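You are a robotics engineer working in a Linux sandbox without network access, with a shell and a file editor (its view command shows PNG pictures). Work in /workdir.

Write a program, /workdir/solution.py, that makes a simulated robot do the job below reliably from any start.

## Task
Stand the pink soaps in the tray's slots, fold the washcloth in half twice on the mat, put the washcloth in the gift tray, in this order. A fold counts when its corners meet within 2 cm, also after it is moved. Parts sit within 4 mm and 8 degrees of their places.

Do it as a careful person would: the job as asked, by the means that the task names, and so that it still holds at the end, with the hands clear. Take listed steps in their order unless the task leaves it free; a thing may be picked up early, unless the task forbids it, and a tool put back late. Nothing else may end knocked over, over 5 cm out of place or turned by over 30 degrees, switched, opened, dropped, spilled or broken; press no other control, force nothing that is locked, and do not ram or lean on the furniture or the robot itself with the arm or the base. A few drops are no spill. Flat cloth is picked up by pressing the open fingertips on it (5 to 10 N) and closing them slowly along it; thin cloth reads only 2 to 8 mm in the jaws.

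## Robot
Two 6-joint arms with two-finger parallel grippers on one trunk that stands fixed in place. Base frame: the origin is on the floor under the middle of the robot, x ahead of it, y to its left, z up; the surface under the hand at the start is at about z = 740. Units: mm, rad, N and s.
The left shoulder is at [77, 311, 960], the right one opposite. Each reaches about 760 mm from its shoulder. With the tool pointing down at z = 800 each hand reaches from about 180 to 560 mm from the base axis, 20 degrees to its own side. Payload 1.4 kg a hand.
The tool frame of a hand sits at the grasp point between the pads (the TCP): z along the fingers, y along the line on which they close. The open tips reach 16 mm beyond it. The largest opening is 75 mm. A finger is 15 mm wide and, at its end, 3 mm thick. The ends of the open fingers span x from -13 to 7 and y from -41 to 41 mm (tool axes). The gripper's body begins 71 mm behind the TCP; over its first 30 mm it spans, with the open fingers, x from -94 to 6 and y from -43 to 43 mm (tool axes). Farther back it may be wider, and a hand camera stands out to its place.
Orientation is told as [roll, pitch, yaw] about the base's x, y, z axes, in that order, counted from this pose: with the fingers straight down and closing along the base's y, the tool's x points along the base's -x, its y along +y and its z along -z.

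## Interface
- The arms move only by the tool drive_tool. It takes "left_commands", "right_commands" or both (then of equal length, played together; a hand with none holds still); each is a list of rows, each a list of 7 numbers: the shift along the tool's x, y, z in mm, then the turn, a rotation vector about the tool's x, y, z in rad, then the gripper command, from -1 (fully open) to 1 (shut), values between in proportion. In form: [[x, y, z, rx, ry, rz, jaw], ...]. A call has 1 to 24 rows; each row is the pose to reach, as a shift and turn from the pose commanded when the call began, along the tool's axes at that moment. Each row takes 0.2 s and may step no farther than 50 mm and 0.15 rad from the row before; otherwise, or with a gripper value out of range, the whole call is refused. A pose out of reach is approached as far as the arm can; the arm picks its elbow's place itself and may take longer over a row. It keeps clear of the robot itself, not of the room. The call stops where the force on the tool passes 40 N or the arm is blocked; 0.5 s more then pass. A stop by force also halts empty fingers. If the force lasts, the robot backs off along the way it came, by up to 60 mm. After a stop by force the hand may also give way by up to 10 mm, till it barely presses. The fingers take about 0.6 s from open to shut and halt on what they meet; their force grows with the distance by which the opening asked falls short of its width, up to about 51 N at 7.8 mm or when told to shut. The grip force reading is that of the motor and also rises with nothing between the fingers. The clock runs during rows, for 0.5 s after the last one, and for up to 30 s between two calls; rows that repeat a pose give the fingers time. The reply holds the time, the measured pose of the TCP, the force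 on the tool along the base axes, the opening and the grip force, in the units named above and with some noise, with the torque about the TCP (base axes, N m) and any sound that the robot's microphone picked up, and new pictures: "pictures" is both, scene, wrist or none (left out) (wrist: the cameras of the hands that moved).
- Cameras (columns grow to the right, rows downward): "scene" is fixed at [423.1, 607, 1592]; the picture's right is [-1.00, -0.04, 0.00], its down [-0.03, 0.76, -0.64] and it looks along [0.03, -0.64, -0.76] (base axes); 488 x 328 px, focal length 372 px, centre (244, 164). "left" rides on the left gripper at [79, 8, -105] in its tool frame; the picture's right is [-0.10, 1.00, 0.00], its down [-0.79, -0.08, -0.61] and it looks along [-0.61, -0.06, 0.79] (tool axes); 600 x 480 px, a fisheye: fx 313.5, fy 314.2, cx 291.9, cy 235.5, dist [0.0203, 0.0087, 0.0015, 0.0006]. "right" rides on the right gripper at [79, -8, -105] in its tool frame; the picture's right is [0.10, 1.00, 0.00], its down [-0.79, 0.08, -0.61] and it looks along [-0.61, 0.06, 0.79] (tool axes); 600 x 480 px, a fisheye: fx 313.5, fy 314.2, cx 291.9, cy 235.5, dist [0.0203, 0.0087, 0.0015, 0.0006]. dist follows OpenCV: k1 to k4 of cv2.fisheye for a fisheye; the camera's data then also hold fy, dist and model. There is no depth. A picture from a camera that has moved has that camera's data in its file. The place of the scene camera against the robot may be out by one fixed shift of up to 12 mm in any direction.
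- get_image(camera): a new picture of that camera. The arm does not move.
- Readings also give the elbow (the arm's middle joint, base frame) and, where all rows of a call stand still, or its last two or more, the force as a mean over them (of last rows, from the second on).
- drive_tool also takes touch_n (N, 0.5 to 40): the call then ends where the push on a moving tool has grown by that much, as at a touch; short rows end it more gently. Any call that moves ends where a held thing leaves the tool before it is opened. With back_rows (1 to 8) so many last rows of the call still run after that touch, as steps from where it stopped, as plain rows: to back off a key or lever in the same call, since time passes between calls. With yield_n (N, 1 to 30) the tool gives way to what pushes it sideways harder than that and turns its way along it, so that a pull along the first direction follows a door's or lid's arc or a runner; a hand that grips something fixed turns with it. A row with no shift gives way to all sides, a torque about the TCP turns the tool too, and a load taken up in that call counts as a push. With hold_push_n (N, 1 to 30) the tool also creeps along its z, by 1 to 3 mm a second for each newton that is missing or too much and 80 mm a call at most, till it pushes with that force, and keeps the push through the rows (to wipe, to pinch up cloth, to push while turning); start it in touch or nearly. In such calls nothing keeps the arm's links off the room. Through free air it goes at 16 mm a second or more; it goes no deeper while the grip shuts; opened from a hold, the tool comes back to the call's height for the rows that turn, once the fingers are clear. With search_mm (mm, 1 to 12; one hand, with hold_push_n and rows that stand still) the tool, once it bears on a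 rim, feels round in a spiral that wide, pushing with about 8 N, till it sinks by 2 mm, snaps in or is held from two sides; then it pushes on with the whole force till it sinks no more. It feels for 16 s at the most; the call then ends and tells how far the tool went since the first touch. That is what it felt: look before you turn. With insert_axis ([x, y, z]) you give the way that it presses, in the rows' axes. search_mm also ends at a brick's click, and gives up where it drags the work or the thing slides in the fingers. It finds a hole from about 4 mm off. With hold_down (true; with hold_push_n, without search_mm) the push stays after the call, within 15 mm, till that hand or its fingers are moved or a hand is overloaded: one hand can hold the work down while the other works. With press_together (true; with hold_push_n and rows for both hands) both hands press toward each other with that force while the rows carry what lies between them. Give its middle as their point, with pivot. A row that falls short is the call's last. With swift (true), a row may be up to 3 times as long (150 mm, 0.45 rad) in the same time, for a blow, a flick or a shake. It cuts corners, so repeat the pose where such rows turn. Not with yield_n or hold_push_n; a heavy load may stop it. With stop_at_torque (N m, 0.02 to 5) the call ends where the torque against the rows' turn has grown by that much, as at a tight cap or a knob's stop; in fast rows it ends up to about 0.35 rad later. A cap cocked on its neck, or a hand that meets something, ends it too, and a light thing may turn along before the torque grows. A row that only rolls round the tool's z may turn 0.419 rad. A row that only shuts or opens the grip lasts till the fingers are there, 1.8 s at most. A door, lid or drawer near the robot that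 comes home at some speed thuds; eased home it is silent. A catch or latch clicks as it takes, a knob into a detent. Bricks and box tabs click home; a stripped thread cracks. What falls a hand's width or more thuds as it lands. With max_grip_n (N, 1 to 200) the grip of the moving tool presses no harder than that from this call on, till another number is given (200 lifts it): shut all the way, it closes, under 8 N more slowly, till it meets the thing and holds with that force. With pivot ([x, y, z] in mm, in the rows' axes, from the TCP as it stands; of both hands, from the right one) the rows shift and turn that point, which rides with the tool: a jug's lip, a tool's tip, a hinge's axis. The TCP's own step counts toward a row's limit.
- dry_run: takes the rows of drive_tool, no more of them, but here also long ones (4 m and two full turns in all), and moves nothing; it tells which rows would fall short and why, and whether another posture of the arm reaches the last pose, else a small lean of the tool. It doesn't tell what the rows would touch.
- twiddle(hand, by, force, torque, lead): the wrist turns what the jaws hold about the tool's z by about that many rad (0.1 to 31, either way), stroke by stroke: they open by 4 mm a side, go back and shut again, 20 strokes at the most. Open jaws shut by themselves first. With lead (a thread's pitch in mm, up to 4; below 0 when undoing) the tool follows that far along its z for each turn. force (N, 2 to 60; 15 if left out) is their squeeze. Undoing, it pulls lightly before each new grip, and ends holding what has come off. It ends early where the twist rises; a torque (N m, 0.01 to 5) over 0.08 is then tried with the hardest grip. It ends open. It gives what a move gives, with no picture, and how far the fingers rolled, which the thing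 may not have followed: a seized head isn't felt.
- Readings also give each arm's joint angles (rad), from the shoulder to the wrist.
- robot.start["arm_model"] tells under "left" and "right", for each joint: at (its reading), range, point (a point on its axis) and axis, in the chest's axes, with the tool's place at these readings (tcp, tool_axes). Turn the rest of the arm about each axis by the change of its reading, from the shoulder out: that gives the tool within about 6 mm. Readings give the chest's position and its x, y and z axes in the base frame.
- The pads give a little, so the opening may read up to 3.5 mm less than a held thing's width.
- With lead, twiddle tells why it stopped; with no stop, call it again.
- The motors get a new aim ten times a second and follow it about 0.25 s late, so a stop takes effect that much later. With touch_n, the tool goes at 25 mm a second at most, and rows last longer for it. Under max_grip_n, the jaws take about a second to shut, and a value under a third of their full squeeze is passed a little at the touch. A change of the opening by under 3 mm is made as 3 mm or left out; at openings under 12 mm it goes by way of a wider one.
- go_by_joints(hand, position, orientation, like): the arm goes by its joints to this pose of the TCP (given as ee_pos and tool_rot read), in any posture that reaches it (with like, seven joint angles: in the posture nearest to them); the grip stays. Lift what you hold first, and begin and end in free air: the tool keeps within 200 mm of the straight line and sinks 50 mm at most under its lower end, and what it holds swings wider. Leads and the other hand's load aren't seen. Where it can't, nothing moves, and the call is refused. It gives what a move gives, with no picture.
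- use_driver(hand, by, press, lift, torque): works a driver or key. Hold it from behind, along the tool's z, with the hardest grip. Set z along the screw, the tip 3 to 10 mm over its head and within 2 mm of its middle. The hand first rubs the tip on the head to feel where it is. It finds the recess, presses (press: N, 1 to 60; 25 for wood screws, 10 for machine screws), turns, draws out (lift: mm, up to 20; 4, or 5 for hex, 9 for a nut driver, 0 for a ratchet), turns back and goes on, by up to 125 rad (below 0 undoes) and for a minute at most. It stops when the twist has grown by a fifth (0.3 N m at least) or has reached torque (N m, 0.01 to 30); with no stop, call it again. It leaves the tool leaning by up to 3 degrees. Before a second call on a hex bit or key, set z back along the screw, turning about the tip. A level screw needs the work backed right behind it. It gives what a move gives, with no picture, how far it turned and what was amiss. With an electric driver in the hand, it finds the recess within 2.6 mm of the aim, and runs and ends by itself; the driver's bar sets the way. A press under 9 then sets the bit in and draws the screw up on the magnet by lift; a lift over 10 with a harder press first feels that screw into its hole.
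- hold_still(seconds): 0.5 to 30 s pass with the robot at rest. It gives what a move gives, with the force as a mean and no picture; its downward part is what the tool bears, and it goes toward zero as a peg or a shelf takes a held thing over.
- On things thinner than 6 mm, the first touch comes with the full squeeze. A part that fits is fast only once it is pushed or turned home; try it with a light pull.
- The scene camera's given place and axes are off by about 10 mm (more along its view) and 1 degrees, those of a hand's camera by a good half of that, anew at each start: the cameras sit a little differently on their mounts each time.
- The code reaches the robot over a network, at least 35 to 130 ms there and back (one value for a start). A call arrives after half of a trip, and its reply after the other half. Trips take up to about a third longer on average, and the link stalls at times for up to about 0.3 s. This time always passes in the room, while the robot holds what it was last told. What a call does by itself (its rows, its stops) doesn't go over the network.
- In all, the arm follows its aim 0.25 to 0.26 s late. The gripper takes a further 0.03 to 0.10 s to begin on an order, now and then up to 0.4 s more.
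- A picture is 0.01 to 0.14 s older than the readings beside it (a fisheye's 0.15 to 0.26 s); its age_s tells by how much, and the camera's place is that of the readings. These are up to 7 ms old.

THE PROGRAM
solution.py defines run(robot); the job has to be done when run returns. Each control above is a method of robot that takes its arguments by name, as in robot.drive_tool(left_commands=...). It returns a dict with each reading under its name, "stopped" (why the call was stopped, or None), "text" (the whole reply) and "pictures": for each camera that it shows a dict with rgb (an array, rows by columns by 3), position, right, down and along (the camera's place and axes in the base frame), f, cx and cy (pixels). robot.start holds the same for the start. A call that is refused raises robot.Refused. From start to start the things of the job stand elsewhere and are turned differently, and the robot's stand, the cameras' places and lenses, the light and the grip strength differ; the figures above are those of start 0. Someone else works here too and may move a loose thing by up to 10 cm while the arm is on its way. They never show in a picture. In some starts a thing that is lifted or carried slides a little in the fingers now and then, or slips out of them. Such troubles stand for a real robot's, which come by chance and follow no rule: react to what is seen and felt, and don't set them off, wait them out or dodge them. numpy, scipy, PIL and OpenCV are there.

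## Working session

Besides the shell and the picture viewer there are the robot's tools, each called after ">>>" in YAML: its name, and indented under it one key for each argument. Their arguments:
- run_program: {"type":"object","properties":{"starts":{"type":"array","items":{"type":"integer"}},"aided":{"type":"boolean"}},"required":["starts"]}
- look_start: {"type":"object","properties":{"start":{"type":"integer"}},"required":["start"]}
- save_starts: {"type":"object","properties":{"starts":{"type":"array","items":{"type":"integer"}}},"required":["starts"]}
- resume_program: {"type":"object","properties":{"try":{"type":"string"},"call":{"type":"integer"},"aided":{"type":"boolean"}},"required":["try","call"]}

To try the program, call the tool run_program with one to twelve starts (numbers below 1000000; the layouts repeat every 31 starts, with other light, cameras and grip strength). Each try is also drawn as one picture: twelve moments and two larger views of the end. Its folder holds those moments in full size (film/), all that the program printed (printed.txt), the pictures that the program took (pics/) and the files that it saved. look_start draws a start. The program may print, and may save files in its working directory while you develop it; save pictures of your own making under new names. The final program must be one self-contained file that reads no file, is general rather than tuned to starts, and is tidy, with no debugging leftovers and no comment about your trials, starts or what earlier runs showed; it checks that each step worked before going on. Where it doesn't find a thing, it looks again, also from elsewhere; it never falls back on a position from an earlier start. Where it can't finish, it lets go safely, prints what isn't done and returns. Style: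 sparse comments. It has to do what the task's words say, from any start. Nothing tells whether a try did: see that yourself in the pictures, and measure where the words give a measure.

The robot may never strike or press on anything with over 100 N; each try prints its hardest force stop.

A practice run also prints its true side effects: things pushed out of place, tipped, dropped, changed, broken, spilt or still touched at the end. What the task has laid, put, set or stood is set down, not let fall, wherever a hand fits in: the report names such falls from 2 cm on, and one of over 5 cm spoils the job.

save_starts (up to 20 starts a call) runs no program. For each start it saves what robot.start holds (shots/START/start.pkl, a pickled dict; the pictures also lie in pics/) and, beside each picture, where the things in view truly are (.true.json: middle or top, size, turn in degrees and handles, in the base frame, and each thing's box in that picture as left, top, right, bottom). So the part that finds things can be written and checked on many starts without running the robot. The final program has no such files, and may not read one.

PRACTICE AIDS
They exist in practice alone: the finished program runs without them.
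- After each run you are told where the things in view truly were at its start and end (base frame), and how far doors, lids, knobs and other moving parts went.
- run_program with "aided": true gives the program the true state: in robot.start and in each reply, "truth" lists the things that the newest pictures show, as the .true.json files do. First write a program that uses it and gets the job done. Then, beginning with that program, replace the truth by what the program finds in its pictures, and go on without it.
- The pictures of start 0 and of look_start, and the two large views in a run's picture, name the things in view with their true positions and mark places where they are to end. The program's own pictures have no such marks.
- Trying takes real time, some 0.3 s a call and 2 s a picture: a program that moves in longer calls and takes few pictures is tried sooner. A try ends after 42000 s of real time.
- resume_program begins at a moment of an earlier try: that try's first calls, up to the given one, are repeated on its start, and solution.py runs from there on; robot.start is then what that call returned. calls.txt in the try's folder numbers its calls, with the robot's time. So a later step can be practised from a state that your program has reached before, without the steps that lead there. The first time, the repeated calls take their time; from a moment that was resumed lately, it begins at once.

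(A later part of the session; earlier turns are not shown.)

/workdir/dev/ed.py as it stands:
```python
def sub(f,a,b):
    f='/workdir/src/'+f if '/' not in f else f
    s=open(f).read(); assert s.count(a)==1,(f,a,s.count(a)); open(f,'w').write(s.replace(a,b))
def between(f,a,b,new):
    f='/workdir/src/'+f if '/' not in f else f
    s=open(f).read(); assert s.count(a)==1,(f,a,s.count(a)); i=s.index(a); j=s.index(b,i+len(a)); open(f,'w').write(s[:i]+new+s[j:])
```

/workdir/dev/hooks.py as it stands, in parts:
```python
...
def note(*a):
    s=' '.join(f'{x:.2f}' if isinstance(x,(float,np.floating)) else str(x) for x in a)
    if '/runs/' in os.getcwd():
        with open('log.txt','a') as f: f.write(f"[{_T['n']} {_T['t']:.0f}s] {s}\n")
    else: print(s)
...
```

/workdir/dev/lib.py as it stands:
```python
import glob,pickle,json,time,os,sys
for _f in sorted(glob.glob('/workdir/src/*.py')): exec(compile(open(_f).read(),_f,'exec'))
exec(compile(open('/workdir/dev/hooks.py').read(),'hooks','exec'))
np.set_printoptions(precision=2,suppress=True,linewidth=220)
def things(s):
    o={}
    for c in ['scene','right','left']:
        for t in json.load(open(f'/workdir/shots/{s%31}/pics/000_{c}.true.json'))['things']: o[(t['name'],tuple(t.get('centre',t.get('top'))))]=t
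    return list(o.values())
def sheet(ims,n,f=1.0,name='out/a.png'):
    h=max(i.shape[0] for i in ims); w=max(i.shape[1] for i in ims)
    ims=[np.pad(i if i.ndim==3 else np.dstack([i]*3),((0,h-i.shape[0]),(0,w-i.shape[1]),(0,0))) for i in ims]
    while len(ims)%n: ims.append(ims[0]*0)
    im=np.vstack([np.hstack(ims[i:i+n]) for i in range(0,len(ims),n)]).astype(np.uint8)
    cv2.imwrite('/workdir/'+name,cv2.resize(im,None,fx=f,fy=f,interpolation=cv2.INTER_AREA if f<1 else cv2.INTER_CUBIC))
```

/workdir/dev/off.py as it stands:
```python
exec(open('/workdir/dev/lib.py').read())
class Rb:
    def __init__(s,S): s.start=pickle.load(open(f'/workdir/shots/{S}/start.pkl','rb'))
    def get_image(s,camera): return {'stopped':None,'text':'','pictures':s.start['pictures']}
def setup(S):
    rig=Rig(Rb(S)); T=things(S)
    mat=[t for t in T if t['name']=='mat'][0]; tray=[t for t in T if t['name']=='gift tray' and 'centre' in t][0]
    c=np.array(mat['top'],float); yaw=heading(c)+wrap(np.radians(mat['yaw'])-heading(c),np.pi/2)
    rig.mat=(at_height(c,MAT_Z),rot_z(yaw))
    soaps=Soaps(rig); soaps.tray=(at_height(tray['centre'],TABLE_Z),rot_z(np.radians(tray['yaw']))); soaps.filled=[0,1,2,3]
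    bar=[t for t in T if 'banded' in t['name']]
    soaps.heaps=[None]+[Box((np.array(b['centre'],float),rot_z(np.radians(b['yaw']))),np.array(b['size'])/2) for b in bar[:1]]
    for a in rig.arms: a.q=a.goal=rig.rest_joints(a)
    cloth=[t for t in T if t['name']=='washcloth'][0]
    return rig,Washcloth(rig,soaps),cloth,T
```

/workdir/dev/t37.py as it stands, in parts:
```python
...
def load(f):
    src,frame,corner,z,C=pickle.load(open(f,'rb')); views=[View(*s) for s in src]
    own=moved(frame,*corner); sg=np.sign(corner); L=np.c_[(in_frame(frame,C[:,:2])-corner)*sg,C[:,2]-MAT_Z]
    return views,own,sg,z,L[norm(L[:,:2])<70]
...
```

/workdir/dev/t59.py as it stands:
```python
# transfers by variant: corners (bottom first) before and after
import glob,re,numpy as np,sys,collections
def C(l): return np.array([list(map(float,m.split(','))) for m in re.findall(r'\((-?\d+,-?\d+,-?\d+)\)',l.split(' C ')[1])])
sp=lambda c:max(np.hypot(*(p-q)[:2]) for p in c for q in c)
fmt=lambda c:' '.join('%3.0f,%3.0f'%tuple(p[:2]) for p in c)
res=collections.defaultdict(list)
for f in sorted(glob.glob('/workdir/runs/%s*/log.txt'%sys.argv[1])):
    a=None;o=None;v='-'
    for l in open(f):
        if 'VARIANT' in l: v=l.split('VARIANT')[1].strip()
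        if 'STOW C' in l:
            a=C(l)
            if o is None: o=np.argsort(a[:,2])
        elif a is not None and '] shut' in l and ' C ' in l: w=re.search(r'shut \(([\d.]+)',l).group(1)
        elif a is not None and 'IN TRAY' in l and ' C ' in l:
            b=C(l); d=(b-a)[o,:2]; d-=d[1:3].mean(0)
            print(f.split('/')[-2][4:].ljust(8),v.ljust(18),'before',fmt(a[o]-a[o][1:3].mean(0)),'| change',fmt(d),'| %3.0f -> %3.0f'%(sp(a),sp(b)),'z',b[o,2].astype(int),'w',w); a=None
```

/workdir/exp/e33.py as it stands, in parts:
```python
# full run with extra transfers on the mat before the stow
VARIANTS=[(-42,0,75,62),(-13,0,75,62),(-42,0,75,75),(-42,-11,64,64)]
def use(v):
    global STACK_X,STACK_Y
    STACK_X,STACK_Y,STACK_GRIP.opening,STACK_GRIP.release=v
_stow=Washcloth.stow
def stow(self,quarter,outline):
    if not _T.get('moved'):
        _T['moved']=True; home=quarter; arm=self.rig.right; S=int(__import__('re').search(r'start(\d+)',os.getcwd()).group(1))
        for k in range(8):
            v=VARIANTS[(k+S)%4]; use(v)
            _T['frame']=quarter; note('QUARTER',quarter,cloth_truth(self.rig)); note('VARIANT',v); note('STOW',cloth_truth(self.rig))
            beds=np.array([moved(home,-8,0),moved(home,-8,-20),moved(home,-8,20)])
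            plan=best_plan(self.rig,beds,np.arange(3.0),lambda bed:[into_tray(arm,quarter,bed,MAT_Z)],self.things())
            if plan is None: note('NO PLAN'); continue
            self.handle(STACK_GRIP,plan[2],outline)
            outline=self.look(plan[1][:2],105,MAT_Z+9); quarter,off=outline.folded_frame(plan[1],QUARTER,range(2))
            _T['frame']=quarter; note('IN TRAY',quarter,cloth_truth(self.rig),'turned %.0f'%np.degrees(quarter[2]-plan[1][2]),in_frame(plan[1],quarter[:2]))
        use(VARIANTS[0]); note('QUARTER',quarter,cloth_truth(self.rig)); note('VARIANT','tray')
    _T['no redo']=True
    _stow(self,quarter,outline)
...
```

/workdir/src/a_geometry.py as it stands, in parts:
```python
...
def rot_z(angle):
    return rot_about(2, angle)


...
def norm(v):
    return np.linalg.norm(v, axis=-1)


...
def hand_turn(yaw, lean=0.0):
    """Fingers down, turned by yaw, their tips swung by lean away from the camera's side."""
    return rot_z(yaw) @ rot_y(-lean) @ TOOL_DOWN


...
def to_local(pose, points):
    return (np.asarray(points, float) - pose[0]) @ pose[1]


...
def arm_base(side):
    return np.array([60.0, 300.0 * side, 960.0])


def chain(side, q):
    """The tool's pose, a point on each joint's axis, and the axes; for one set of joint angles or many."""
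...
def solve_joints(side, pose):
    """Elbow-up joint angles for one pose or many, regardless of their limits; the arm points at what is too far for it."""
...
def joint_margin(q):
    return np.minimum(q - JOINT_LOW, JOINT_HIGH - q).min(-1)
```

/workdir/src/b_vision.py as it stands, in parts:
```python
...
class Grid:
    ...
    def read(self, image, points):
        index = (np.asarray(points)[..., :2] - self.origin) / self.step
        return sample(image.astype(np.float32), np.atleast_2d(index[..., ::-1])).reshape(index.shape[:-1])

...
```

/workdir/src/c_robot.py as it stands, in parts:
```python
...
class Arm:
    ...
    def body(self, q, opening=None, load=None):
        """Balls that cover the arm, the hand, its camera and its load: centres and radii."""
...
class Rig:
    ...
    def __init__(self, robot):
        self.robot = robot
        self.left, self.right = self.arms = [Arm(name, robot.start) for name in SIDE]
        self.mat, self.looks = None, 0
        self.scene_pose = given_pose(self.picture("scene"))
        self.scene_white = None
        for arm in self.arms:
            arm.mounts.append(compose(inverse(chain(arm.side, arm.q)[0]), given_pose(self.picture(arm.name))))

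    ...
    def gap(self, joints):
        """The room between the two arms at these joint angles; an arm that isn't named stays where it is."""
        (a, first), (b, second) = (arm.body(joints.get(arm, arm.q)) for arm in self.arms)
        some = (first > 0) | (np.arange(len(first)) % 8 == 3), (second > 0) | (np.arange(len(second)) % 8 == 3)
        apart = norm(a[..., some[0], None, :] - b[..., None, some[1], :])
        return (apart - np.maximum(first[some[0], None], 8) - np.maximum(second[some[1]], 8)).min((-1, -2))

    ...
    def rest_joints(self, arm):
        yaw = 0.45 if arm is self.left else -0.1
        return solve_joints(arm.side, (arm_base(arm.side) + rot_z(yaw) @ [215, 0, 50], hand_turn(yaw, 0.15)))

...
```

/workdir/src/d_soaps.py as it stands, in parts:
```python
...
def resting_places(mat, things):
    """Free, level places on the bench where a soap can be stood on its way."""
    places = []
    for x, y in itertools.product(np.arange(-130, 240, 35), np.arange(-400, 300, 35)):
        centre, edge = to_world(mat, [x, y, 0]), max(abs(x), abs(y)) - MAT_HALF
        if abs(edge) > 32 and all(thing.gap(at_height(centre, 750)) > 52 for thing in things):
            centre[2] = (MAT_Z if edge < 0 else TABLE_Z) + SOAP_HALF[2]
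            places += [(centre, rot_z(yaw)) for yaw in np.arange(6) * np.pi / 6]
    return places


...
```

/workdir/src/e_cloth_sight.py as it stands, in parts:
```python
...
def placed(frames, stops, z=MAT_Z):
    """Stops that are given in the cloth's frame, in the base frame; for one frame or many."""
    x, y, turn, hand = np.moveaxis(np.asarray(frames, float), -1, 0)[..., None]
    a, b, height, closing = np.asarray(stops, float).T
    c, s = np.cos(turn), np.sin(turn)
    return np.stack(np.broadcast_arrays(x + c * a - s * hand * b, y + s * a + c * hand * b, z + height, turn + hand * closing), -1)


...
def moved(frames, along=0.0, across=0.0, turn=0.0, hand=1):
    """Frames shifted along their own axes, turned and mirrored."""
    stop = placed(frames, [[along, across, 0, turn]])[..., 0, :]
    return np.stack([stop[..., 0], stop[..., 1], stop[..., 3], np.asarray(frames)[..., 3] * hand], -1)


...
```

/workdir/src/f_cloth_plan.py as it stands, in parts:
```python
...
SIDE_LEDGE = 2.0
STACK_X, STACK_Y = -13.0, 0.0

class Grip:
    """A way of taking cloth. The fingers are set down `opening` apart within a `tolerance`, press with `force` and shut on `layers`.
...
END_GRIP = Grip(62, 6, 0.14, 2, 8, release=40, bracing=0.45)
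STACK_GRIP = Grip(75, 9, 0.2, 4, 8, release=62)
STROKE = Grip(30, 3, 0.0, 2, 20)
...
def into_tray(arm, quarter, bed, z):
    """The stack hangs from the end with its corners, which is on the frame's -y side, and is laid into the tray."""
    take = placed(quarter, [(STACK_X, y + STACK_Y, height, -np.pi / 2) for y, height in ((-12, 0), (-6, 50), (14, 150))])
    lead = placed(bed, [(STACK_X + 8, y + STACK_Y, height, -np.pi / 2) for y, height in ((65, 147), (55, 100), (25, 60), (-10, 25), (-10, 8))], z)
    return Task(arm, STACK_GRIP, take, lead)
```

```bash
cd /workdir; cat > dev/t60.py <<'EOF'
exec(open('/workdir/dev/off.py').read())
o=[]
for S in range(31):
    rig,cl,c,T=setup(S); arm=rig.left; eye=rig.scene_pose[0]; out=[]
    for yaw in (0.45,1.35):
        q=solve_joints(arm.side,(arm_base(arm.side)+rot_z(yaw)@[215,0,50],hand_turn(yaw,0.15)))
        cen,rad=arm.body(q)
        out.append(int((norm(np.cross(cen-eye,rig.scene_pose[1][:,2]))-rad).min()))
    o.append((S,*out))
print(o)
EOF
python3 dev/t60.py; grep -n "rest_joints" src/*.py dev/*.py exp/e3*.py | cut -c1-120
```

```text
[(0, 129, 315), (1, 172, 365), (2, 283, 422), (3, 89, 158), (4, 584, 618), (5, 137, 334), (6, 206, 353), (7, 219, 404), (8, 678, 689), (9, 161, 374), (10, 133, 341), (11, 110, 322), (12, 100, 306), (13, 200, 412), (14, 2, 59), (15, -6, 144), (16, 249, 381), (17, 160, 362), (18, 112, 300), (19, 60, 228), (20, 171, 378), (21, 519, 614), (22, 115, 167), (23, 211, 386), (24, 201, 390), (25, 239, 393), (26, 72, 238), (27, 102, 317), (28, 202, 356), (29, 116, 317), (30, 307, 448)]
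src/c_robot.py:294:    def rest_joints(self, arm):
src/c_robot.py:299:        goals = {arm: self.rest_joints(arm) for arm in arms if np.abs(arm.q - self.rest_joints(arm)).
src/f_cloth_plan.py:144:        if rig.gap({**{arm: rig.rest_joints(arm) for arm in rig.arms}, **joints}).min() > 30:
dev/off.py:13:    for a in rig.arms: a.q=a.goal=rig.rest_joints(a)
```

```bash
cd /workdir; python3 - <<'EOF'
exec(open('dev/ed.py').read())
sub('src/c_robot.py','''    def rest_joints(self, arm):
        yaw = 0.45 if arm is self.left else -0.1
        return solve_joints(arm.side, (arm_base(arm.side) + rot_z(yaw) @ [215, 0, 50], hand_turn(yaw, 0.15)))

    def park(self, *arms):
        goals = {arm: self.rest_joints(arm) for arm in arms if np.abs(arm.q - self.rest_joints(arm)).max() > 0.1}
''','''    def rest_joints(self, arm, yaws):
        """Joint angles for waiting at one of some bearings: the first at which the scene camera sees past the arm."""
        rests = [solve_joints(arm.side, (arm_base(arm.side) + rot_z(yaw) @ [215, 0, 50], hand_turn(yaw, 0.15))) for yaw in yaws]
        aside = [(norm(to_local(self.scene_pose, centres)[:, :2]) - radii).min() for centres, radii in map(arm.body, rests)]
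        return rests[np.minimum(aside, 70).argmax()]

    def park(self, *arms):
        goals = {arm: self.rests[arm] for arm in arms if np.abs(arm.q - self.rests[arm]).max() > 0.1}
''')
sub('src/c_robot.py','''        self.scene_white = None
''','''        self.scene_white = None
        self.rests = {self.left: self.rest_joints(self.left, (0.45, 1.35)), self.right: self.rest_joints(self.right, (-0.1,))}
''')
sub('src/f_cloth_plan.py','rig.gap({**{arm: rig.rest_joints(arm) for arm in rig.arms}, **joints})','rig.gap({**rig.rests, **joints})')
sub('dev/off.py','rig.rest_joints(a)','rig.rests[a]')
sub('src/f_cloth_plan.py','STACK_GRIP = Grip(75, 9, 0.2, 4, 8, release=62)','STACK_GRIP = Grip(75, 9, 0.2, 4, 8, release=75)')
sub('src/f_cloth_plan.py','''    take = placed(quarter, [(STACK_X, y + STACK_Y, height, -np.pi / 2) for y, height in ((-12, 0), (-6, 50), (14, 150))])
    lead = placed(bed, [(STACK_X + 8, y + STACK_Y, height, -np.pi / 2) for y, height in ((65, 147), (55, 100), (25, 60), (-10, 25), (-10, 8))], z)
''','''    take = placed(quarter, [(STACK_X, y, height, -np.pi / 2) for y, height in ((-12, 0), (-6, 50), (14, 175))])
    lead = placed(bed, [(STACK_X + 3, y, height, -np.pi / 2) for y, height in ((65, 172), (55, 105), (25, 60), (-8, 25), (-8, 8))], z)
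''')
sub('src/f_cloth_plan.py','STACK_X, STACK_Y = -13.0, 0.0','STACK_X = -28.0')
s=open('exp/e33.py').read()
s=s.replace('VARIANTS=[(-42,0,75,62),(-13,0,75,62),(-42,0,75,75),(-42,-11,64,64)]','VARIANTS=[-42,-13,-28]').replace('''    global STACK_X,STACK_Y
    STACK_X,STACK_Y,STACK_GRIP.opening,STACK_GRIP.release=v''','''    global STACK_X
    STACK_X=v''').replace('range(8)','range(6)').replace('(k+S)%4','(k+S)%3').replace('moved(home,-8,0),moved(home,-8,-20),moved(home,-8,20)','moved(home,-3,-5),moved(home,-3,-25),moved(home,-3,15)').replace("use(VARIANTS[0])","use(VARIANTS[S%3])").replace("note('VARIANT','tray')","note('VARIANT','tray',STACK_X)")
open('exp/e34.py','w').write(s)
EOF
cat exp/e34.py; python3 dev/build.py exp/e34.py; cat dev/t26.py | head -30
```

```text
# full run with extra transfers on the mat before the stow
VARIANTS=[-42,-13,-28]
def use(v):
    global STACK_X
    STACK_X=v
_stow=Washcloth.stow
def stow(self,quarter,outline):
    if not _T.get('moved'):
        _T['moved']=True; home=quarter; arm=self.rig.right; S=int(__import__('re').search(r'start(\d+)',os.getcwd()).group(1))
        for k in range(6):
            v=VARIANTS[(k+S)%3]; use(v)
            _T['frame']=quarter; note('QUARTER',quarter,cloth_truth(self.rig)); note('VARIANT',v); note('STOW',cloth_truth(self.rig))
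            beds=np.array([moved(home,-3,-5),moved(home,-3,-25),moved(home,-3,15)])
            plan=best_plan(self.rig,beds,np.arange(3.0),lambda bed:[into_tray(arm,quarter,bed,MAT_Z)],self.things())
            if plan is None: note('NO PLAN'); continue
            self.handle(STACK_GRIP,plan[2],outline)
            outline=self.look(plan[1][:2],105,MAT_Z+9); quarter,off=outline.folded_frame(plan[1],QUARTER,range(2))
            _T['frame']=quarter; note('IN TRAY',quarter,cloth_truth(self.rig),'turned %.0f'%np.degrees(quarter[2]-plan[1][2]),in_frame(plan[1],quarter[:2]))
        use(VARIANTS[S%3]); note('QUARTER',quarter,cloth_truth(self.rig)); note('VARIANT','tray',STACK_X)
    _T['no redo']=True
    _stow(self,quarter,outline)
Washcloth.stow=stow
exec(open('/workdir/dev/off.py').read())
V='-v' in sys.argv
if not V: note=lambda *a:None
for S in map(int,[a for a in sys.argv[1:] if a!='-v']):
    rig,w,cloth,T=setup(S); t=time.time()
    C=np.array(cloth['own_corners'])[:,:2]; mid=np.array(cloth.get('centre',cloth.get('top')))[:2]
    corners=[(at_height(C[i],MAT_Z),heading(mid-C[i]),0) for i in (3,2)]; O=type('O',(),{'centre':mid})
    def loc(f): return np.r_[to_local(rig.mat,at_height(f,0))[:2],np.degrees(wrap(f[2]-heading(rig.mat[1][:,0]))),f[3]].round().astype(int).tolist()
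    fr,co=w.flat_places(); out=[S,'best',loc(fr[0]),round(co[0],1)]
    p=w.plan_spreading(corners,O,fr,co)
    if not p:
        p=w.plan_dragging(CORNER_GRIP,corners[0],O,fr[0,:2],200); out+=['DRAG',p and loc(p[1])]; flat=fr[0]
    else: flat=p[1][:4]; out+=['spread',loc(flat),round(p[0],1)]
    O.centre=flat[:2]
    ps=[w.plan_spreading([(spots(flat,FLAT*c,MAT_Z),heading(flat[:2]-spots(flat,FLAT*c,MAT_Z)[:2]),0) for c in cs],O,fr,co) for cs in ([(-1,1),(-1,-1)],[(1,1),(1,-1)])]
    out+=['again',[p and (loc(p[1]),round(float(p[0]),1)) for p in ps]]
    if ps[0]: flat=ps[0][1][:4]
    p=w.plan_first_fold(flat); out+=['f1',p and (loc(p[1]),int(p[1][8]),round(float(p[0]),1))]
    if p:
        half=moved(p[1][:4],hand=p[1][8]); p=best_plan(rig,rig.arms,w.finishing_costs(half[None]).ravel(),lambda arm:[second_fold(arm,half)],w.things())
        out+=['f2',p and (p[1].name[0],round(float(p[0]),1)),'off',int(np.abs(to_local(rig.mat,placed(half,rim(HALF,300,0)[0])[:,:3])[:,:2]).max()-170)]
    print(*out,'%.0fs'%(time.time()-t),flush=True)
```

>>> run_program:
  starts: [15,17,18,19]
  aided: true

```text
start 15: the program ran to its end; ended at 220 s after 109 calls; force stops 0; side effects: none; picture: runs/059_start15/film.png
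truly, at the start (base frame, mm): gift tray middle [622.0, -127.0, 756.0], turned 52.0 degrees; guest soap middle [288.0, 223.0, 767.0], turned 139.0 degrees; guest soap middle [364.0, 247.0, 767.0], turned -144.0 degrees; guest soap middle [572.0, 256.0, 767.0], turned -2.0 degrees; guest soap middle [450.0, 233.0, 767.0], turned 148.0 degrees; washcloth middle [341.0, 23.0, 760.0], its own corners [[354.0, 25.0, 745.0], [429.0, -59.0, 745.0], [221.0, 30.0, 745.0], [346.0, 162.0, 746.0]], 40% lying open; mat top [388.0, 10.0, 742.0], turned -90.0 degrees; gift tray top [601.0, -154.0, 747.0], turned 52.0 degrees; banded soap bar middle [348.0, 320.0, 755.0], turned -4.0 degrees; brown mailer right inner wall middle [347.0, 413.0, 741.0], turned to -0.0 degrees (shut 90.0, open 0.0); brown mailer right wall top middle [347.0, 443.0, 741.0], turned to -0.0 degrees (shut 90.0, open 0.0); brown mailer right outer wall middle [347.0, 474.0, 741.0], turned to -0.0 degrees (shut 90.0, open 0.0); brown mailer right back ear middle [425.0, 483.0, 741.0], turned to 0.0 degrees (shut 90.0, open 0.0); brown mailer right front ear middle [270.0, 483.0, 741.0], turned to -0.0 degrees (shut 90.0, open 0.0); brown mailer right lid wing middle [504.0, 493.0, 741.0], turned to 0.0 degrees (shut 90.0, open 0.0)
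truly, at the end (base frame, mm): gift tray middle [622.0, -127.0, 756.0], turned 52.0 degrees; guest soap middle [288.0, 223.0, 767.0], turned 139.0 degrees; guest soap middle [660.0, -37.0, 773.0], turned -128.0 degrees; guest soap middle [572.0, 256.0, 767.0], turned -2.0 degrees; guest soap middle [621.0, -8.0, 773.0], turned 52.0 degrees; washcloth middle [341.0, 23.0, 760.0], its own corners [[354.0, 25.0, 745.0], [429.0, -59.0, 745.0], [221.0, 30.0, 745.0], [346.0, 162.0, 746.0]], 40% lying open; mat top [388.0, 10.0, 742.0], turned -90.0 degrees; gift tray top [601.0, -154.0, 747.0], turned 52.0 degrees; brown mailer right outer wall middle [347.0, 474.0, 741.0], turned to -0.0 degrees (shut 90.0, open 0.0); brown mailer right wall top middle [347.0, 443.0, 741.0], turned to -0.0 degrees (shut 90.0, open 0.0); brown mailer right inner wall middle [347.0, 413.0, 741.0], turned to -0.0 degrees (shut 90.0, open 0.0); brown mailer middle [347.0, 590.0, 741.0], turned -90.0 degrees; banded soap bar middle [348.0, 320.0, 755.0], turned -4.0 degrees; brown mailer right back ear middle [425.0, 483.0, 741.0], turned to 0.0 degrees (shut 90.0, open 0.0); brown mailer back wall middle [426.0, 590.0, 741.0], turned to -0.0 degrees (shut 90.0, open 0.0)
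truly, parts that move: brown mailer right inner wall turns from 90 (shut) to 0 (open) degrees: -0 at the start, -0 to -0 on the way, -0 at the end; brown mailer right wall top turns from 90 (shut) to 0 (open) degrees: -0 at the start, -0 to -0 on the way, -0 at the end; brown mailer right outer wall turns from 90 (shut) to 0 (open) degrees: -0 at the start, -0 to -0 on the way, -0 at the end; brown mailer right back ear turns from 90 (shut) to 0 (open) degrees: 0 at the start, 0 to 0 on the way, 0 at the end; brown mailer right front ear turns from 90 (shut) to 0 (open) degrees: -0 at the start, -0 to -0 on the way, -0 at the end; brown mailer right lid wing turns from 90 (shut) to 0 (open) degrees: 0 at the start, 0 to 0 on the way, 0 at the end; brown mailer front wall turns from 90 (shut) to 0 (open) degrees: 0 at the start, 0 to 0 on the way, 0 at the end; brown mailer left front ear turns from 90 (shut) to 0 (open) degrees: -0 at the start, -0 to -0 on the way, -0 at the end
Not done: standing the soaps in the slots, folding the washcloth, laying it in the tray (no soap can be brought to the slots that are still empty).

start 17: the program ran to its end; ended at 1240 s after 720 calls; force stops 0; side effects: none; picture: runs/059_start17/film.png
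truly, at the start (base frame, mm): gift tray middle [489.0, -300.0, 755.0], turned 16.0 degrees; guest soap middle [397.0, 245.0, 767.0], turned 3.0 degrees; guest soap middle [527.0, 287.0, 767.0], turned -12.0 degrees; guest soap middle [237.0, 286.0, 767.0], turned -87.0 degrees; guest soap middle [520.0, 195.0, 768.0], turned -91.0 degrees; washcloth middle [355.0, 7.0, 760.0], its own corners [[369.0, 3.0, 745.0], [449.0, -71.0, 745.0], [237.0, 10.0, 745.0], [329.0, 151.0, 746.0]], 43% lying open; mat top [388.0, 10.0, 742.0], turned -90.0 degrees; gift tray top [457.0, -309.0, 745.0], turned 16.0 degrees; brown mailer right front ear middle [270.0, 483.0, 741.0], turned to -0.0 degrees (shut 90.0, open 0.0); brown mailer right outer wall middle [347.0, 474.0, 741.0], turned to -0.0 degrees (shut 90.0, open 0.0); brown mailer right wall top middle [347.0, 443.0, 741.0], turned to -0.0 degrees (shut 90.0, open 0.0); brown mailer front wall middle [269.0, 590.0, 741.0], turned to 0.0 degrees (shut 90.0, open 0.0); brown mailer right inner wall middle [347.0, 413.0, 741.0], turned to -0.0 degrees (shut 90.0, open 0.0); brown mailer middle [347.0, 590.0, 741.0], turned -90.0 degrees; banded soap bar middle [348.0, 320.0, 755.0], turned -4.0 degrees; brown mailer right back ear middle [425.0, 483.0, 741.0], turned to 0.0 degrees (shut 90.0, open 0.0)
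truly, at the end (base frame, mm): gift tray middle [489.0, -300.0, 755.0], turned 16.0 degrees; guest soap middle [586.0, -298.0, 772.0], turned -164.0 degrees; guest soap middle [572.0, -250.0, 772.0], turned -164.0 degrees; guest soap middle [599.0, -346.0, 772.0], turned -164.0 degrees; guest soap middle [559.0, -202.0, 772.0], turned -164.0 degrees; washcloth middle [465.0, -299.0, 760.0], its own corners [[415.0, -371.0, 768.0], [429.0, -383.0, 748.0], [421.0, -372.0, 752.0], [426.0, -363.0, 751.0]], 25% lying open; mat top [388.0, 10.0, 742.0], turned -90.0 degrees; gift tray top [457.0, -309.0, 745.0], turned 16.0 degrees; banded soap bar middle [348.0, 320.0, 755.0], turned -4.0 degrees; brown mailer right inner wall middle [347.0, 413.0, 741.0], turned to -0.0 degrees (shut 90.0, open 0.0); brown mailer right wall top middle [347.0, 443.0, 741.0], turned to -0.0 degrees (shut 90.0, open 0.0); brown mailer right outer wall middle [347.0, 474.0, 741.0], turned to -0.0 degrees (shut 90.0, open 0.0); brown mailer right back ear middle [425.0, 483.0, 741.0], turned to 0.0 degrees (shut 90.0, open 0.0); brown mailer middle [347.0, 590.0, 741.0], turned -90.0 degrees; brown mailer back wall middle [426.0, 590.0, 741.0], turned to -0.0 degrees (shut 90.0, open 0.0); brown mailer right lid wing middle [504.0, 493.0, 741.0], turned to 0.0 degrees (shut 90.0, open 0.0)
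truly, parts that move: brown mailer right front ear turns from 90 (shut) to 0 (open) degrees: -0 at the start, -0 to -0 on the way, -0 at the end; brown mailer right outer wall turns from 90 (shut) to 0 (open) degrees: -0 at the start, -0 to -0 on the way, -0 at the end; brown mailer right wall top turns from 90 (shut) to 0 (open) degrees: -0 at the start, -0 to -0 on the way, -0 at the end; brown mailer front wall turns from 90 (shut) to 0 (open) degrees: 0 at the start, 0 to 0 on the way, 0 at the end; brown mailer right inner wall turns from 90 (shut) to 0 (open) degrees: -0 at the start, -0 to -0 on the way, -0 at the end; brown mailer right back ear turns from 90 (shut) to 0 (open) degrees: 0 at the start, 0 to 0 on the way, 0 at the end; brown mailer right lid wing turns from 90 (shut) to 0 (open) degrees: 0 at the start, 0 to 0 on the way, 0 at the end; brown mailer back wall turns from 90 (shut) to 0 (open) degrees: -0 at the start, -0 to -0 on the way, -0 at the end
Not done: folding the washcloth, laying it in the tray (would unfold).

start 18: the program ran to its end; ended at 1006 s after 582 calls; force stops 0; side effects: none; picture: runs/059_start18/film.png
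truly, at the start (base frame, mm): gift tray middle [533.0, -242.0, 756.0], turned -89.0 degrees; guest soap middle [247.0, 253.0, 767.0], turned -92.0 degrees; guest soap middle [613.0, 176.0, 767.0], turned 152.0 degrees; guest soap middle [397.0, 243.0, 767.0], turned 81.0 degrees; guest soap middle [620.0, 244.0, 767.0], turned -78.0 degrees; washcloth middle [341.0, 23.0, 760.0], its own corners [[354.0, 25.0, 745.0], [429.0, -59.0, 745.0], [221.0, 30.0, 745.0], [346.0, 162.0, 746.0]], 40% lying open; mat top [388.0, 10.0, 742.0], turned -90.0 degrees; gift tray top [532.0, -208.0, 747.0], turned -89.0 degrees; brown mailer right front ear middle [270.0, 483.0, 741.0], turned to -0.0 degrees (shut 90.0, open 0.0); brown mailer right outer wall middle [347.0, 474.0, 741.0], turned to -0.0 degrees (shut 90.0, open 0.0); brown mailer right wall top middle [347.0, 443.0, 741.0], turned to -0.0 degrees (shut 90.0, open 0.0); brown mailer right inner wall middle [347.0, 413.0, 741.0], turned to -0.0 degrees (shut 90.0, open 0.0); brown mailer front wall middle [269.0, 590.0, 741.0], turned to 0.0 degrees (shut 90.0, open 0.0); brown mailer middle [347.0, 590.0, 741.0], turned -90.0 degrees; banded soap bar middle [348.0, 320.0, 755.0], turned -4.0 degrees; brown mailer right back ear middle [425.0, 483.0, 741.0], turned to 0.0 degrees (shut 90.0, open 0.0)
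truly, at the end (base frame, mm): gift tray middle [532.0, -242.0, 756.0], turned -89.0 degrees; guest soap middle [558.0, -335.0, 772.0], turned 90.0 degrees; guest soap middle [508.0, -336.0, 772.0], turned -90.0 degrees; guest soap middle [607.0, -335.0, 772.0], turned -89.0 degrees; guest soap middle [458.0, -336.0, 772.0], turned -89.0 degrees; washcloth middle [539.0, -217.0, 762.0], its own corners [[461.0, -252.0, 751.0], [466.0, -245.0, 749.0], [448.0, -245.0, 764.0], [456.0, -256.0, 756.0]], 25% lying open; mat top [388.0, 10.0, 742.0], turned -90.0 degrees; gift tray top [532.0, -208.0, 747.0], turned -89.0 degrees; banded soap bar middle [348.0, 320.0, 755.0], turned -4.0 degrees; brown mailer right front ear middle [270.0, 483.0, 741.0], turned to -0.0 degrees (shut 90.0, open 0.0); brown mailer right inner wall middle [347.0, 413.0, 741.0], turned to -0.0 degrees (shut 90.0, open 0.0); brown mailer right wall top middle [347.0, 443.0, 741.0], turned to -0.0 degrees (shut 90.0, open 0.0); brown mailer right outer wall middle [347.0, 474.0, 741.0], turned to -0.0 degrees (shut 90.0, open 0.0); brown mailer right back ear middle [425.0, 483.0, 741.0], turned to 0.0 degrees (shut 90.0, open 0.0); brown mailer front wall middle [269.0, 590.0, 741.0], turned to 0.0 degrees (shut 90.0, open 0.0); brown mailer middle [347.0, 590.0, 741.0], turned -90.0 degrees
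truly, parts that move: brown mailer right front ear turns from 90 (shut) to 0 (open) degrees: -0 at the start, -0 to -0 on the way, -0 at the end; brown mailer right outer wall turns from 90 (shut) to 0 (open) degrees: -0 at the start, -0 to -0 on the way, -0 at the end; brown mailer right wall top turns from 90 (shut) to 0 (open) degrees: -0 at the start, -0 to -0 on the way, -0 at the end; brown mailer right inner wall turns from 90 (shut) to 0 (open) degrees: -0 at the start, -0 to -0 on the way, -0 at the end; brown mailer front wall turns from 90 (shut) to 0 (open) degrees: 0 at the start, 0 to 0 on the way, 0 at the end; brown mailer right back ear turns from 90 (shut) to 0 (open) degrees: 0 at the start, 0 to 0 on the way, 0 at the end; brown mailer right lid wing turns from 90 (shut) to 0 (open) degrees: 0 at the start, 0 to 0 on the way, 0 at the end; brown mailer back wall turns from 90 (shut) to 0 (open) degrees: -0 at the start, -0 to -0 on the way, -0 at the end
Done.

start 19: the program ran to its end; ended at 1021 s after 561 calls; force stops 4, the hardest at 40 N; side effects: none; picture: runs/059_start19/film.png
truly, at the start (base frame, mm): gift tray middle [592.0, -303.0, 756.0], turned 124.0 degrees; guest soap middle [688.0, 168.0, 767.0], turned 155.0 degrees; guest soap middle [394.0, 199.0, 767.0], turned 39.0 degrees; guest soap middle [580.0, 286.0, 767.0], turned -46.0 degrees; guest soap middle [541.0, 206.0, 767.0], turned -91.0 degrees; washcloth middle [441.0, -27.0, 760.0], its own corners [[454.0, -25.0, 745.0], [529.0, -109.0, 745.0], [321.0, -20.0, 745.0], [446.0, 112.0, 746.0]], 40% lying open; mat top [488.0, -40.0, 742.0], turned -90.0 degrees; gift tray top [611.0, -331.0, 746.0], turned 124.0 degrees; brown mailer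 front wall middle [369.0, 540.0, 741.0], turned to 0.0 degrees (shut 90.0, open 0.0); brown mailer right front ear middle [370.0, 433.0, 741.0], turned to -0.0 degrees (shut 90.0, open 0.0); brown mailer middle [447.0, 540.0, 741.0], turned -90.0 degrees; brown mailer right outer wall middle [447.0, 424.0, 741.0], turned to -0.0 degrees (shut 90.0, open 0.0); brown mailer left front ear middle [370.0, 647.0, 741.0], turned to -0.0 degrees (shut 90.0, open 0.0); brown mailer right wall top middle [447.0, 393.0, 741.0], turned to -0.0 degrees (shut 90.0, open 0.0); brown mailer right inner wall middle [447.0, 363.0, 741.0], turned to -0.0 degrees (shut 90.0, open 0.0); brown mailer left outer wall middle [447.0, 656.0, 741.0], turned to -0.0 degrees (shut 90.0, open 0.0)
truly, at the end (base frame, mm): gift tray middle [592.0, -303.0, 756.0], turned 123.0 degrees; guest soap middle [477.0, -267.0, 774.0], turned 123.0 degrees; guest soap middle [602.0, -183.0, 774.0], turned -56.0 degrees; guest soap middle [519.0, -239.0, 774.0], turned -57.0 degrees; guest soap middle [560.0, -211.0, 774.0], turned -57.0 degrees; washcloth middle [601.0, -330.0, 763.0], its own corners [[585.0, -404.0, 781.0], [595.0, -421.0, 766.0], [612.0, -425.0, 748.0], [566.0, -397.0, 782.0]], 25% lying open; mat top [488.0, -40.0, 742.0], turned -90.0 degrees; gift tray top [611.0, -331.0, 746.0], turned 123.0 degrees; brown mailer right front ear middle [370.0, 433.0, 741.0], turned to -0.0 degrees (shut 90.0, open 0.0); brown mailer front wall middle [369.0, 540.0, 741.0], turned to 0.0 degrees (shut 90.0, open 0.0); brown mailer left front ear middle [370.0, 647.0, 741.0], turned to -0.0 degrees (shut 90.0, open 0.0); brown mailer right outer wall middle [447.0, 424.0, 741.0], turned to -0.0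 degrees (shut 90.0, open 0.0); brown mailer middle [447.0, 540.0, 741.0], turned -90.0 degrees; brown mailer right wall top middle [447.0, 393.0, 741.0], turned to -0.0 degrees (shut 90.0, open 0.0); brown mailer right inner wall middle [447.0, 363.0, 741.0], turned to -0.0 degrees (shut 90.0, open 0.0)
truly, parts that move: brown mailer front wall turns from 90 (shut) to 0 (open) degrees: 0 at the start, 0 to 0 on the way, 0 at the end; brown mailer right front ear turns from 90 (shut) to 0 (open) degrees: -0 at the start, -0 to -0 on the way, -0 at the end; brown mailer right outer wall turns from 90 (shut) to 0 (open) degrees: -0 at the start, -0 to -0 on the way, -0 at the end; brown mailer left front ear turns from 90 (shut) to 0 (open) degrees: -0 at the start, -0 to -0 on the way, -0 at the end; brown mailer right wall top turns from 90 (shut) to 0 (open) degrees: -0 at the start, -0 to -0 on the way, -0 at the end; brown mailer right inner wall turns from 90 (shut) to 0 (open) degrees: -0 at the start, -0 to -0 on the way, -0 at the end; brown mailer left outer wall turns from 90 (shut) to 0 (open) degrees: -0 at the start, -0 to -0 on the way, -0 at the end; brown mailer right back ear turns from 90 (shut) to 0 (open) degrees: 0 at the start, 0 to 0 on the way, 0 at the end
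Not done: folding the washcloth, laying it in the tray (would unfold).
```

```bash
cd /workdir; python3 dev/t59.py 059; grep -n "  ! \|SURPRISE\|TROUBLE" runs/059_start19/log.txt | cut -c1-220
```

```text
start17  -28                before   2,  9  -2,  6   2, -6   2, 10 | change   2, -1   0, -2   0,  2  -2,  0 |  16 ->  14 z [ 7 13 10 32] w 11.4
start17  -42                before   4,  8  -2,  4   2, -4   0, 10 | change   4, -0  -0,  0   0, -0  -2,  4 |  14 ->  19 z [ 5 13 10 33] w 12.2
start17  -13                before   8,  8  -2,  4   2, -4  -2, 14 | change  -2,  2  -0,  0   0,  0  -2, -2 |  19 ->  17 z [ 6 11  9 30] w 12.2
start17  -28                before   7, 10  -3,  4   3, -4  -4, 12 | change   4, -3  -0,  1   0, -1   0, -1 |  17 ->  17 z [ 5 14 14 30] w 12.9
start17  -42                before  10,  6  -4,  6   4, -6  -4, 10 | change   2,  0   1, -0  -1,  0  -2, -2 |  17 ->  18 z [ 3 12 12 29] w 12.2
start17  -13                before  12,  7  -2,  5   2, -5  -6,  9 | change  -4,  4   0,  0  -0, -0  -2,  2 |  18 ->  19 z [ 7 12  9 26] w 11.8
start17  tray -28           before   8, 12  -2,  6   2, -6  -8, 10 | change  -3,  2   1,  0  -1, -0   1,  0 |  19 ->  19 z [10 12  8 27] w 12.2
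start18  -42                before  -2,  4   2, -4  -2,  4  -0,  8 | change   2,  6  -1,  8   1, -8  -1,-12 |  11 ->  15 z [ 3  6 18 32] w 10.9
start18  -13                before  -0, 10   2,  4  -2, -4  -2, -5 | change   2, -4  -2, -0   2,  0   4, -0 |  15 ->  12 z [ 3  9 15 30] w 12.3
start18  -28                before   1,  6   0,  4   0, -4   2, -6 | change  -3,  4   1, -0  -1,  0  -3,  4 |  12 ->  13 z [ 3  3 13 26] w 11.5
start18  -42                before  -2, 10   1,  3  -1, -3  -1, -2 | change   0, -0   0, -0  -0,  0  -0,  2 |  13 ->  12 z [ 3  5 15 27] w 11.7
start18  -13                before  -2, 10   2,  2  -2, -2  -2, -0 | change   4, -4   1, -2  -1,  2  -2,  2 |  12 ->   9 z [ 3  6 14 24] w 12.8
start18  -28                before   2,  6   2,  1  -2, -1  -4,  1 | change   2,  0  -1,  1   1, -1  -3,  1 |   9 ->  12 z [ 3  6 12 20] w 11.5
start18  tray -42           before   4,  6   2,  2  -2, -2  -6,  2 | change  -0,  6   0,  0  -0, -0  -6,  4 |  12 ->  18 z [ 7  9 14 22] w 11.8
start19  -13                before  -8,  8  -4,  0   4, -0  -0, 10 | change  -1, -6   1, -5  -1,  5   2, -1 |  14 ->  15 z [ 2 13 16 27] w 10.7
start19  -28                before  -8,  2  -2, -4   2,  4   2, 10 | change  -8,  4  -3,  2   3, -2   0,  4 |  15 ->  22 z [ 1 12 16 23] w 13.0
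start19  -42                before -16,  5  -6, -3   6,  3   2, 14 | change  -1, -2  -1, -0   1,  0   0,  2 |  22 ->  24 z [ 2 11 25 31] w 13.0
start19  -13                before -18,  4  -6, -4   6,  4   2, 16 | change   9,-13   5, -7  -5,  7 -10, 11 |  24 ->  38 z [ 2 12 22 25] w 11.8
start19  -28                before  -8,-10  -2,-10   2, 10  -8, 26 | change  -6,  6  -2,  0   2, -0   0,  0 |  38 ->  37 z [ 3 12 28 30] w 12.2
start19  -42                before -14, -3  -3,-10   3, 10  -8, 27 | change   4,-10  -0,  0   0, -0  -0, -2 |  37 ->  38 z [ 6 22 31 37] w 12.8
start19  tray -13           before -10,-12  -4,-10   4, 10  -8, 26 | change  22,-10   3,  0  -3,  0  -4,  1 |  38 ->  55 z [ 6 24 39 40] w 12.0
1:[19 27s]   ! ['stops so far: 1, the hardest at 40 N', 'stopped in row 8 (left hand): the force on the tool passed its limit at 40 N (the readings are from after the stop); the commanded pose is now the measured one']
2:[21 29s]   ! ['stops so far: 2, the hardest at 40 N', 'stopped in row 6 (left hand): the force on the tool passed its limit at 40 N (the readings are from after the stop); the commanded pose is now the measured one']
4:[32 56s]   ! ['stops so far: 3, the hardest at 40 N', 'stopped in row 15 (left hand): the force on the tool passed its limit at 40 N (the readings are from after the stop); the commanded pose is now the measured one']
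68:[142 275s] SURPRISE a soap is no longer where it was
116:[207 408s]   ! ['stops so far: 4, the hardest at 40 N', 'stopped in row 4 (left hand): the arm was blocked; the commanded pose is now the measured one']
125:[217 425s]   ! ['stops so far: 5, the hardest at 40 N', 'stopped in row 5 (left hand): the arm was blocked; the commanded pose is now the measured one']
267:[538 982s]   ! ['stops so far: 6, the hardest at 40 N', 'stopped in row 5 (right hand): the force on the tool passed its limit at 40 N (the readings are from after the stop); the commanded pose is now the measured on
277:[560 1016s] TROUBLE would unfold
```

```bash
cd /workdir; head -8 runs/059_start19/log.txt | cut -c1-330; sed -n 112,127p runs/059_start19/log.txt | cut -c1-200; sed -n 264,270p runs/059_start19/log.txt | cut -c1-250; sed -n 1,36p runs/059_start19/calls.txt | cut -c1-140; ls runs/059_start19/film
```

```text
[19 27s]   ! ['stops so far: 1, the hardest at 40 N', 'stopped in row 8 (left hand): the force on the tool passed its limit at 40 N (the readings are from after the stop); the commanded pose is now the measured one']
[21 29s]   ! ['stops so far: 2, the hardest at 40 N', 'stopped in row 6 (left hand): the force on the tool passed its limit at 40 N (the readings are from after the stop); the commanded pose is now the measured one']
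[24 33s] left errors [ 5.41 -0.24 -4.06] [ 1.06 -0.42  0.06 -0.04  1.04 -1.54  8.24  1.25 -1.42] [-4.32 -1.19 -1.05] [ 0.1   0.67  0.51 -0.23] misfits [ 5.2   5.93  4.36  4.8   1.73 24.79  7.65 75.7  49.58] mat [470.42 -36.02 742.  ] 0.17
[32 56s]   ! ['stops so far: 3, the hardest at 40 N', 'stopped in row 15 (left hand): the force on the tool passed its limit at 40 N (the readings are from after the stop); the commanded pose is now the measured one']
[37 62s] left errors [ 5.62 -0.3  -6.53] [ 1.2  -0.31  0.1  -0.07  0.35 -1.07  8.31  1.24 -1.43] [-4.3  -0.46 -1.65] [ 0.13  0.67  0.48 -0.18] misfits [ 6.94  2.5   5.25  5.12  3.53 27.86  9.18 77.53 50.27  1.24  4.71 44.03 40.93  2.07] mat [469.1  -34.39 742.  ] 0.25
[56 102s] right errors [-10.39   2.07   2.36] [-0.23 -0.55  0.31  0.21  0.45  0.62 -0.99  0.7  -0.48] [-0.35 -0.7  -3.68] [-0.38 -0.28 -0.3  -0.15] misfits [ 6.96  2.52  5.25  5.16  3.47 27.75  9.11 77.51 50.31  1.25  4.73 43.97 40.95  2.09  2.93  1.9   1.61  1.88  2.74  1.08  2.75  2.66  1.29] mat [478.23 -36.25 742.  ] 0.28
[66 123s]   slot cover 0 0.00
[66 123s]   slot cover 1 0.00
[203 401s]    settle [-0.42  0.83 -3.19  0.13  0.22 -0.32]
[204 403s]    settle [-1.23  1.46 -5.09  0.36  0.2   0.15]
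[205 405s]    settle [-0.9  -0.09  0.46  0.05 -0.06 -0.36]
[206 406s] entering [ 0.48 -2.21 22.14] [ 1.2 -1.7  3. ]
[207 408s]   ! ['stops so far: 4, the hardest at 40 N', 'stopped in row 4 (left hand): the arm was blocked; the commanded pose is now the measured one']
[209 411s]   pattern [-0.37  0.   -0.47 -0.   -0.06  0.  ] 0.99 1353
[209 411s] slot (0, 0) [-2.31  3.21 -3.27  0.15 -0.5  -0.18] 122 171
[210 413s]    settle [ 1.57 -0.37  3.2  -0.07 -0.31  0.17]
[211 414s]    settle [-1.   -0.99 -2.88 -0.08  0.05 -0.32]
[212 416s]    settle [-0.93  0.42 -2.36  0.34  0.12  0.01]
[213 418s]    settle [-0.75 -0.16  2.3   0.03  0.01 -0.1 ]
[214 420s] entering [-0.04 -0.86 16.39] [-0.5  0.3  0.5]
[215 421s] seated [-0.94 -1.6  -0.87] [0.1 0.  2.7]
[217 425s]   ! ['stops so far: 5, the hardest at 40 N', 'stopped in row 5 (left hand): the arm was blocked; the commanded pose is now the measured one']
[218 425s]   rise 3 [ 0.03  0.86  0.87 -0.25  0.81  0.37] 111
[228 448s]   slot cover 0 0.95
[532 973s] STOW C (-59,-53,31) (-66,-72,22) (-73,-75,6) (-71,-37,37) span 38
[535 978s]    settle [-1.28 -0.26 -0.88 -0.17  0.18  0.06]
[537 981s] pressed [-2.5 -0.9 10.2 10.7]
[538 982s]   ! ['stops so far: 6, the hardest at 40 N', 'stopped in row 5 (right hand): the force on the tool passed its limit at 40 N (the readings are from after the stop); the commanded pose is now the measured one']
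[538 982s]   widths 53.50
[540 985s] shut (12.0, array([ 0.23, -6.34])) C (-58,-25,45) (-45,-51,31) (-40,-62,13) (-54,-6,54) span 58
[544 994s] led (11.1, array([-5.2 , -1.6 ,  9.49])) C (164,-271,58) (187,-291,41) (197,-300,18) (158,-259,63) span 57
1 0.1 s get_image
2 0.2 s get_image
3 0.3 s get_image
4 1.3 s drive_tool
5 4.8 s drive_tool
6 4.9 s get_image
7 11.0 s drive_tool
8 11.1 s get_image
9 13.5 s drive_tool
10 13.6 s get_image
11 16.4 s drive_tool
12 16.6 s get_image
13 19.0 s drive_tool
14 19.1 s get_image
15 21.9 s drive_tool
16 22.1 s get_image
17 25.0 s drive_tool
18 25.1 s get_image
19 27.3 s drive_tool
20 27.4 s get_image
21 29.2 s drive_tool
22 29.3 s get_image
23 33.4 s drive_tool
24 33.5 s get_image
25 41.4 s drive_tool
26 41.5 s get_image
27 44.4 s drive_tool
28 44.5 s get_image
29 48.4 s drive_tool
30 48.5 s get_image
31 52.2 s drive_tool
32 55.9 s drive_tool
33 56.0 s get_image
34 59.0 s drive_tool
35 59.2 s get_image
36 62.4 s drive_tool
00_0s.png
01_233s.png
02_670s.png
03_748s.png
04_797s.png
05_849s.png
06_882s.png
07_917s.png
08_929s.png
09_954s.png
10_1008s.png
11_1021s.png
```

View /workdir/runs/059_start19/film.png

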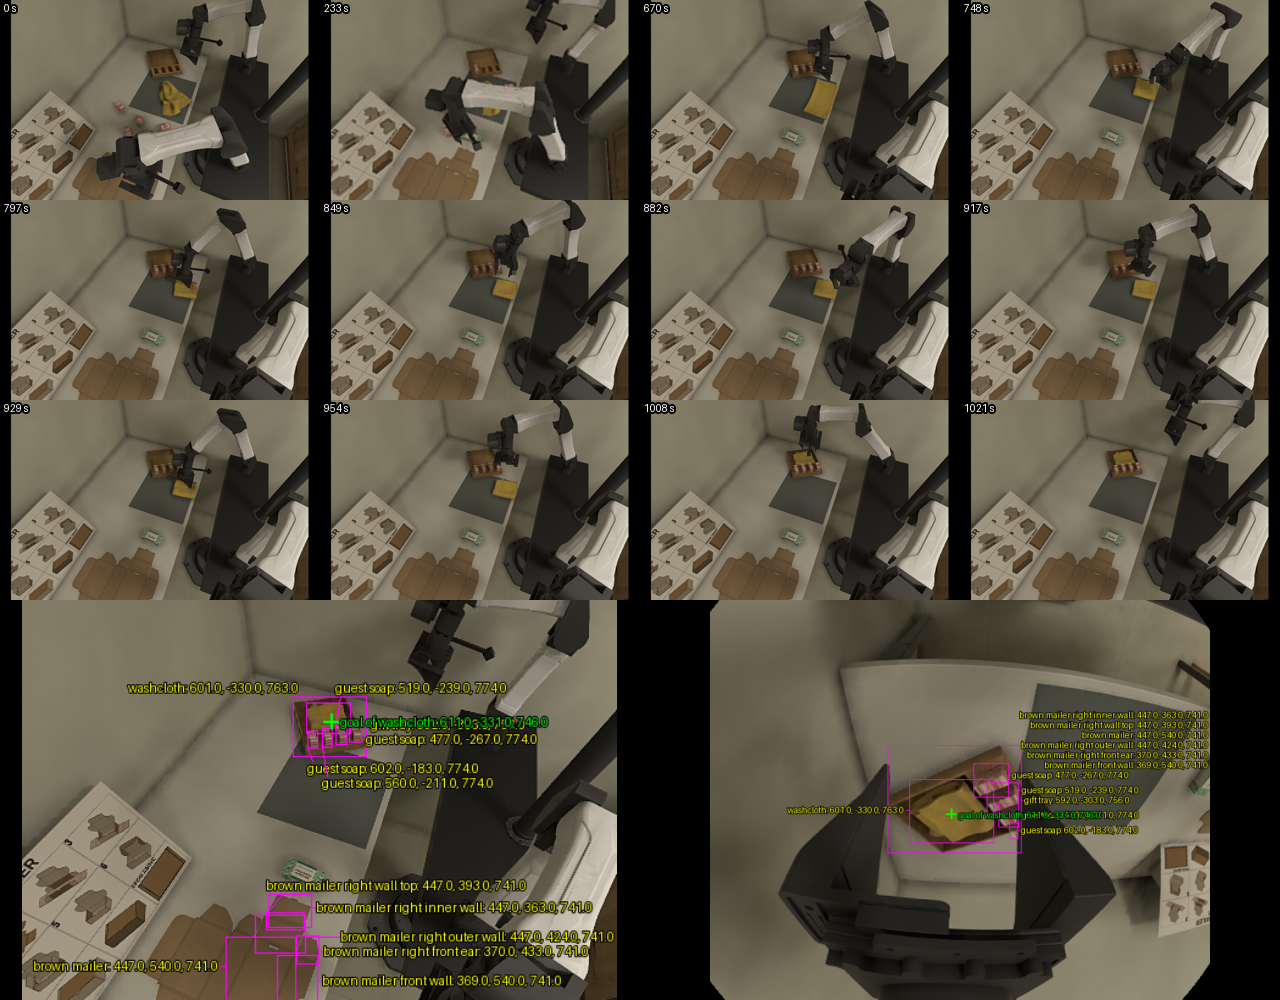

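```bash
cd /workdir; ls runs/059_start19 | head -20; grep -n "def joint_margin" -A8 src/a_geometry.py; grep -n "JOINT_RANGE\|^LIMIT\|RANGES" src/a_geometry.py | head; cat > dev/t61.py <<'EOF'
exec(open('/workdir/dev/lib.py').read())
import glob
for f in sorted(glob.glob('/workdir/runs/%s/*tour_left*.pkl'%sys.argv[1])):
    for pic,q,way in pickle.load(open(f,'rb'))[0]:
        (p,R),pts,ax=chain(1,q)
        J=np.vstack([np.cross(ax,p-pts).T/300,ax.T])
        print(f[-22:],q.round(2),p.round(),'z',R[:,2].round(2),'sv %.3f'%np.linalg.svd(J)[1].min(),'margin %.2f'%joint_margin(q))
EOF
python3 dev/t61.py 059_start19
```

```text
calls.txt
d035_outline.jpg
d037_outline.jpg
d039_outline.jpg
d041_outline.jpg
d048_outline.jpg
d051_outline.jpg
d053_outline.jpg
d055_outline.jpg
d057_outline.jpg
d059_outline.jpg
d061_outline.jpg
d064_outline.jpg
film
film.png
k001_tour_left.pkl
k002_tour_left.pkl
k003_tour_right.pkl
k004_tray.pkl
k005_stock.pkl
204:def joint_margin(q):
205-    return np.minimum(q - JOINT_LOW, JOINT_HIGH - q).min(-1)
206-Traceback (most recent call last):
  File "/workdir/dev/t61.py", line 4, in <module>
    for pic,q,way in pickle.load(open(f,'rb'))[0]:
        ^^^^^^^^^
ValueError: too many values to unpack (expected 3)
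```

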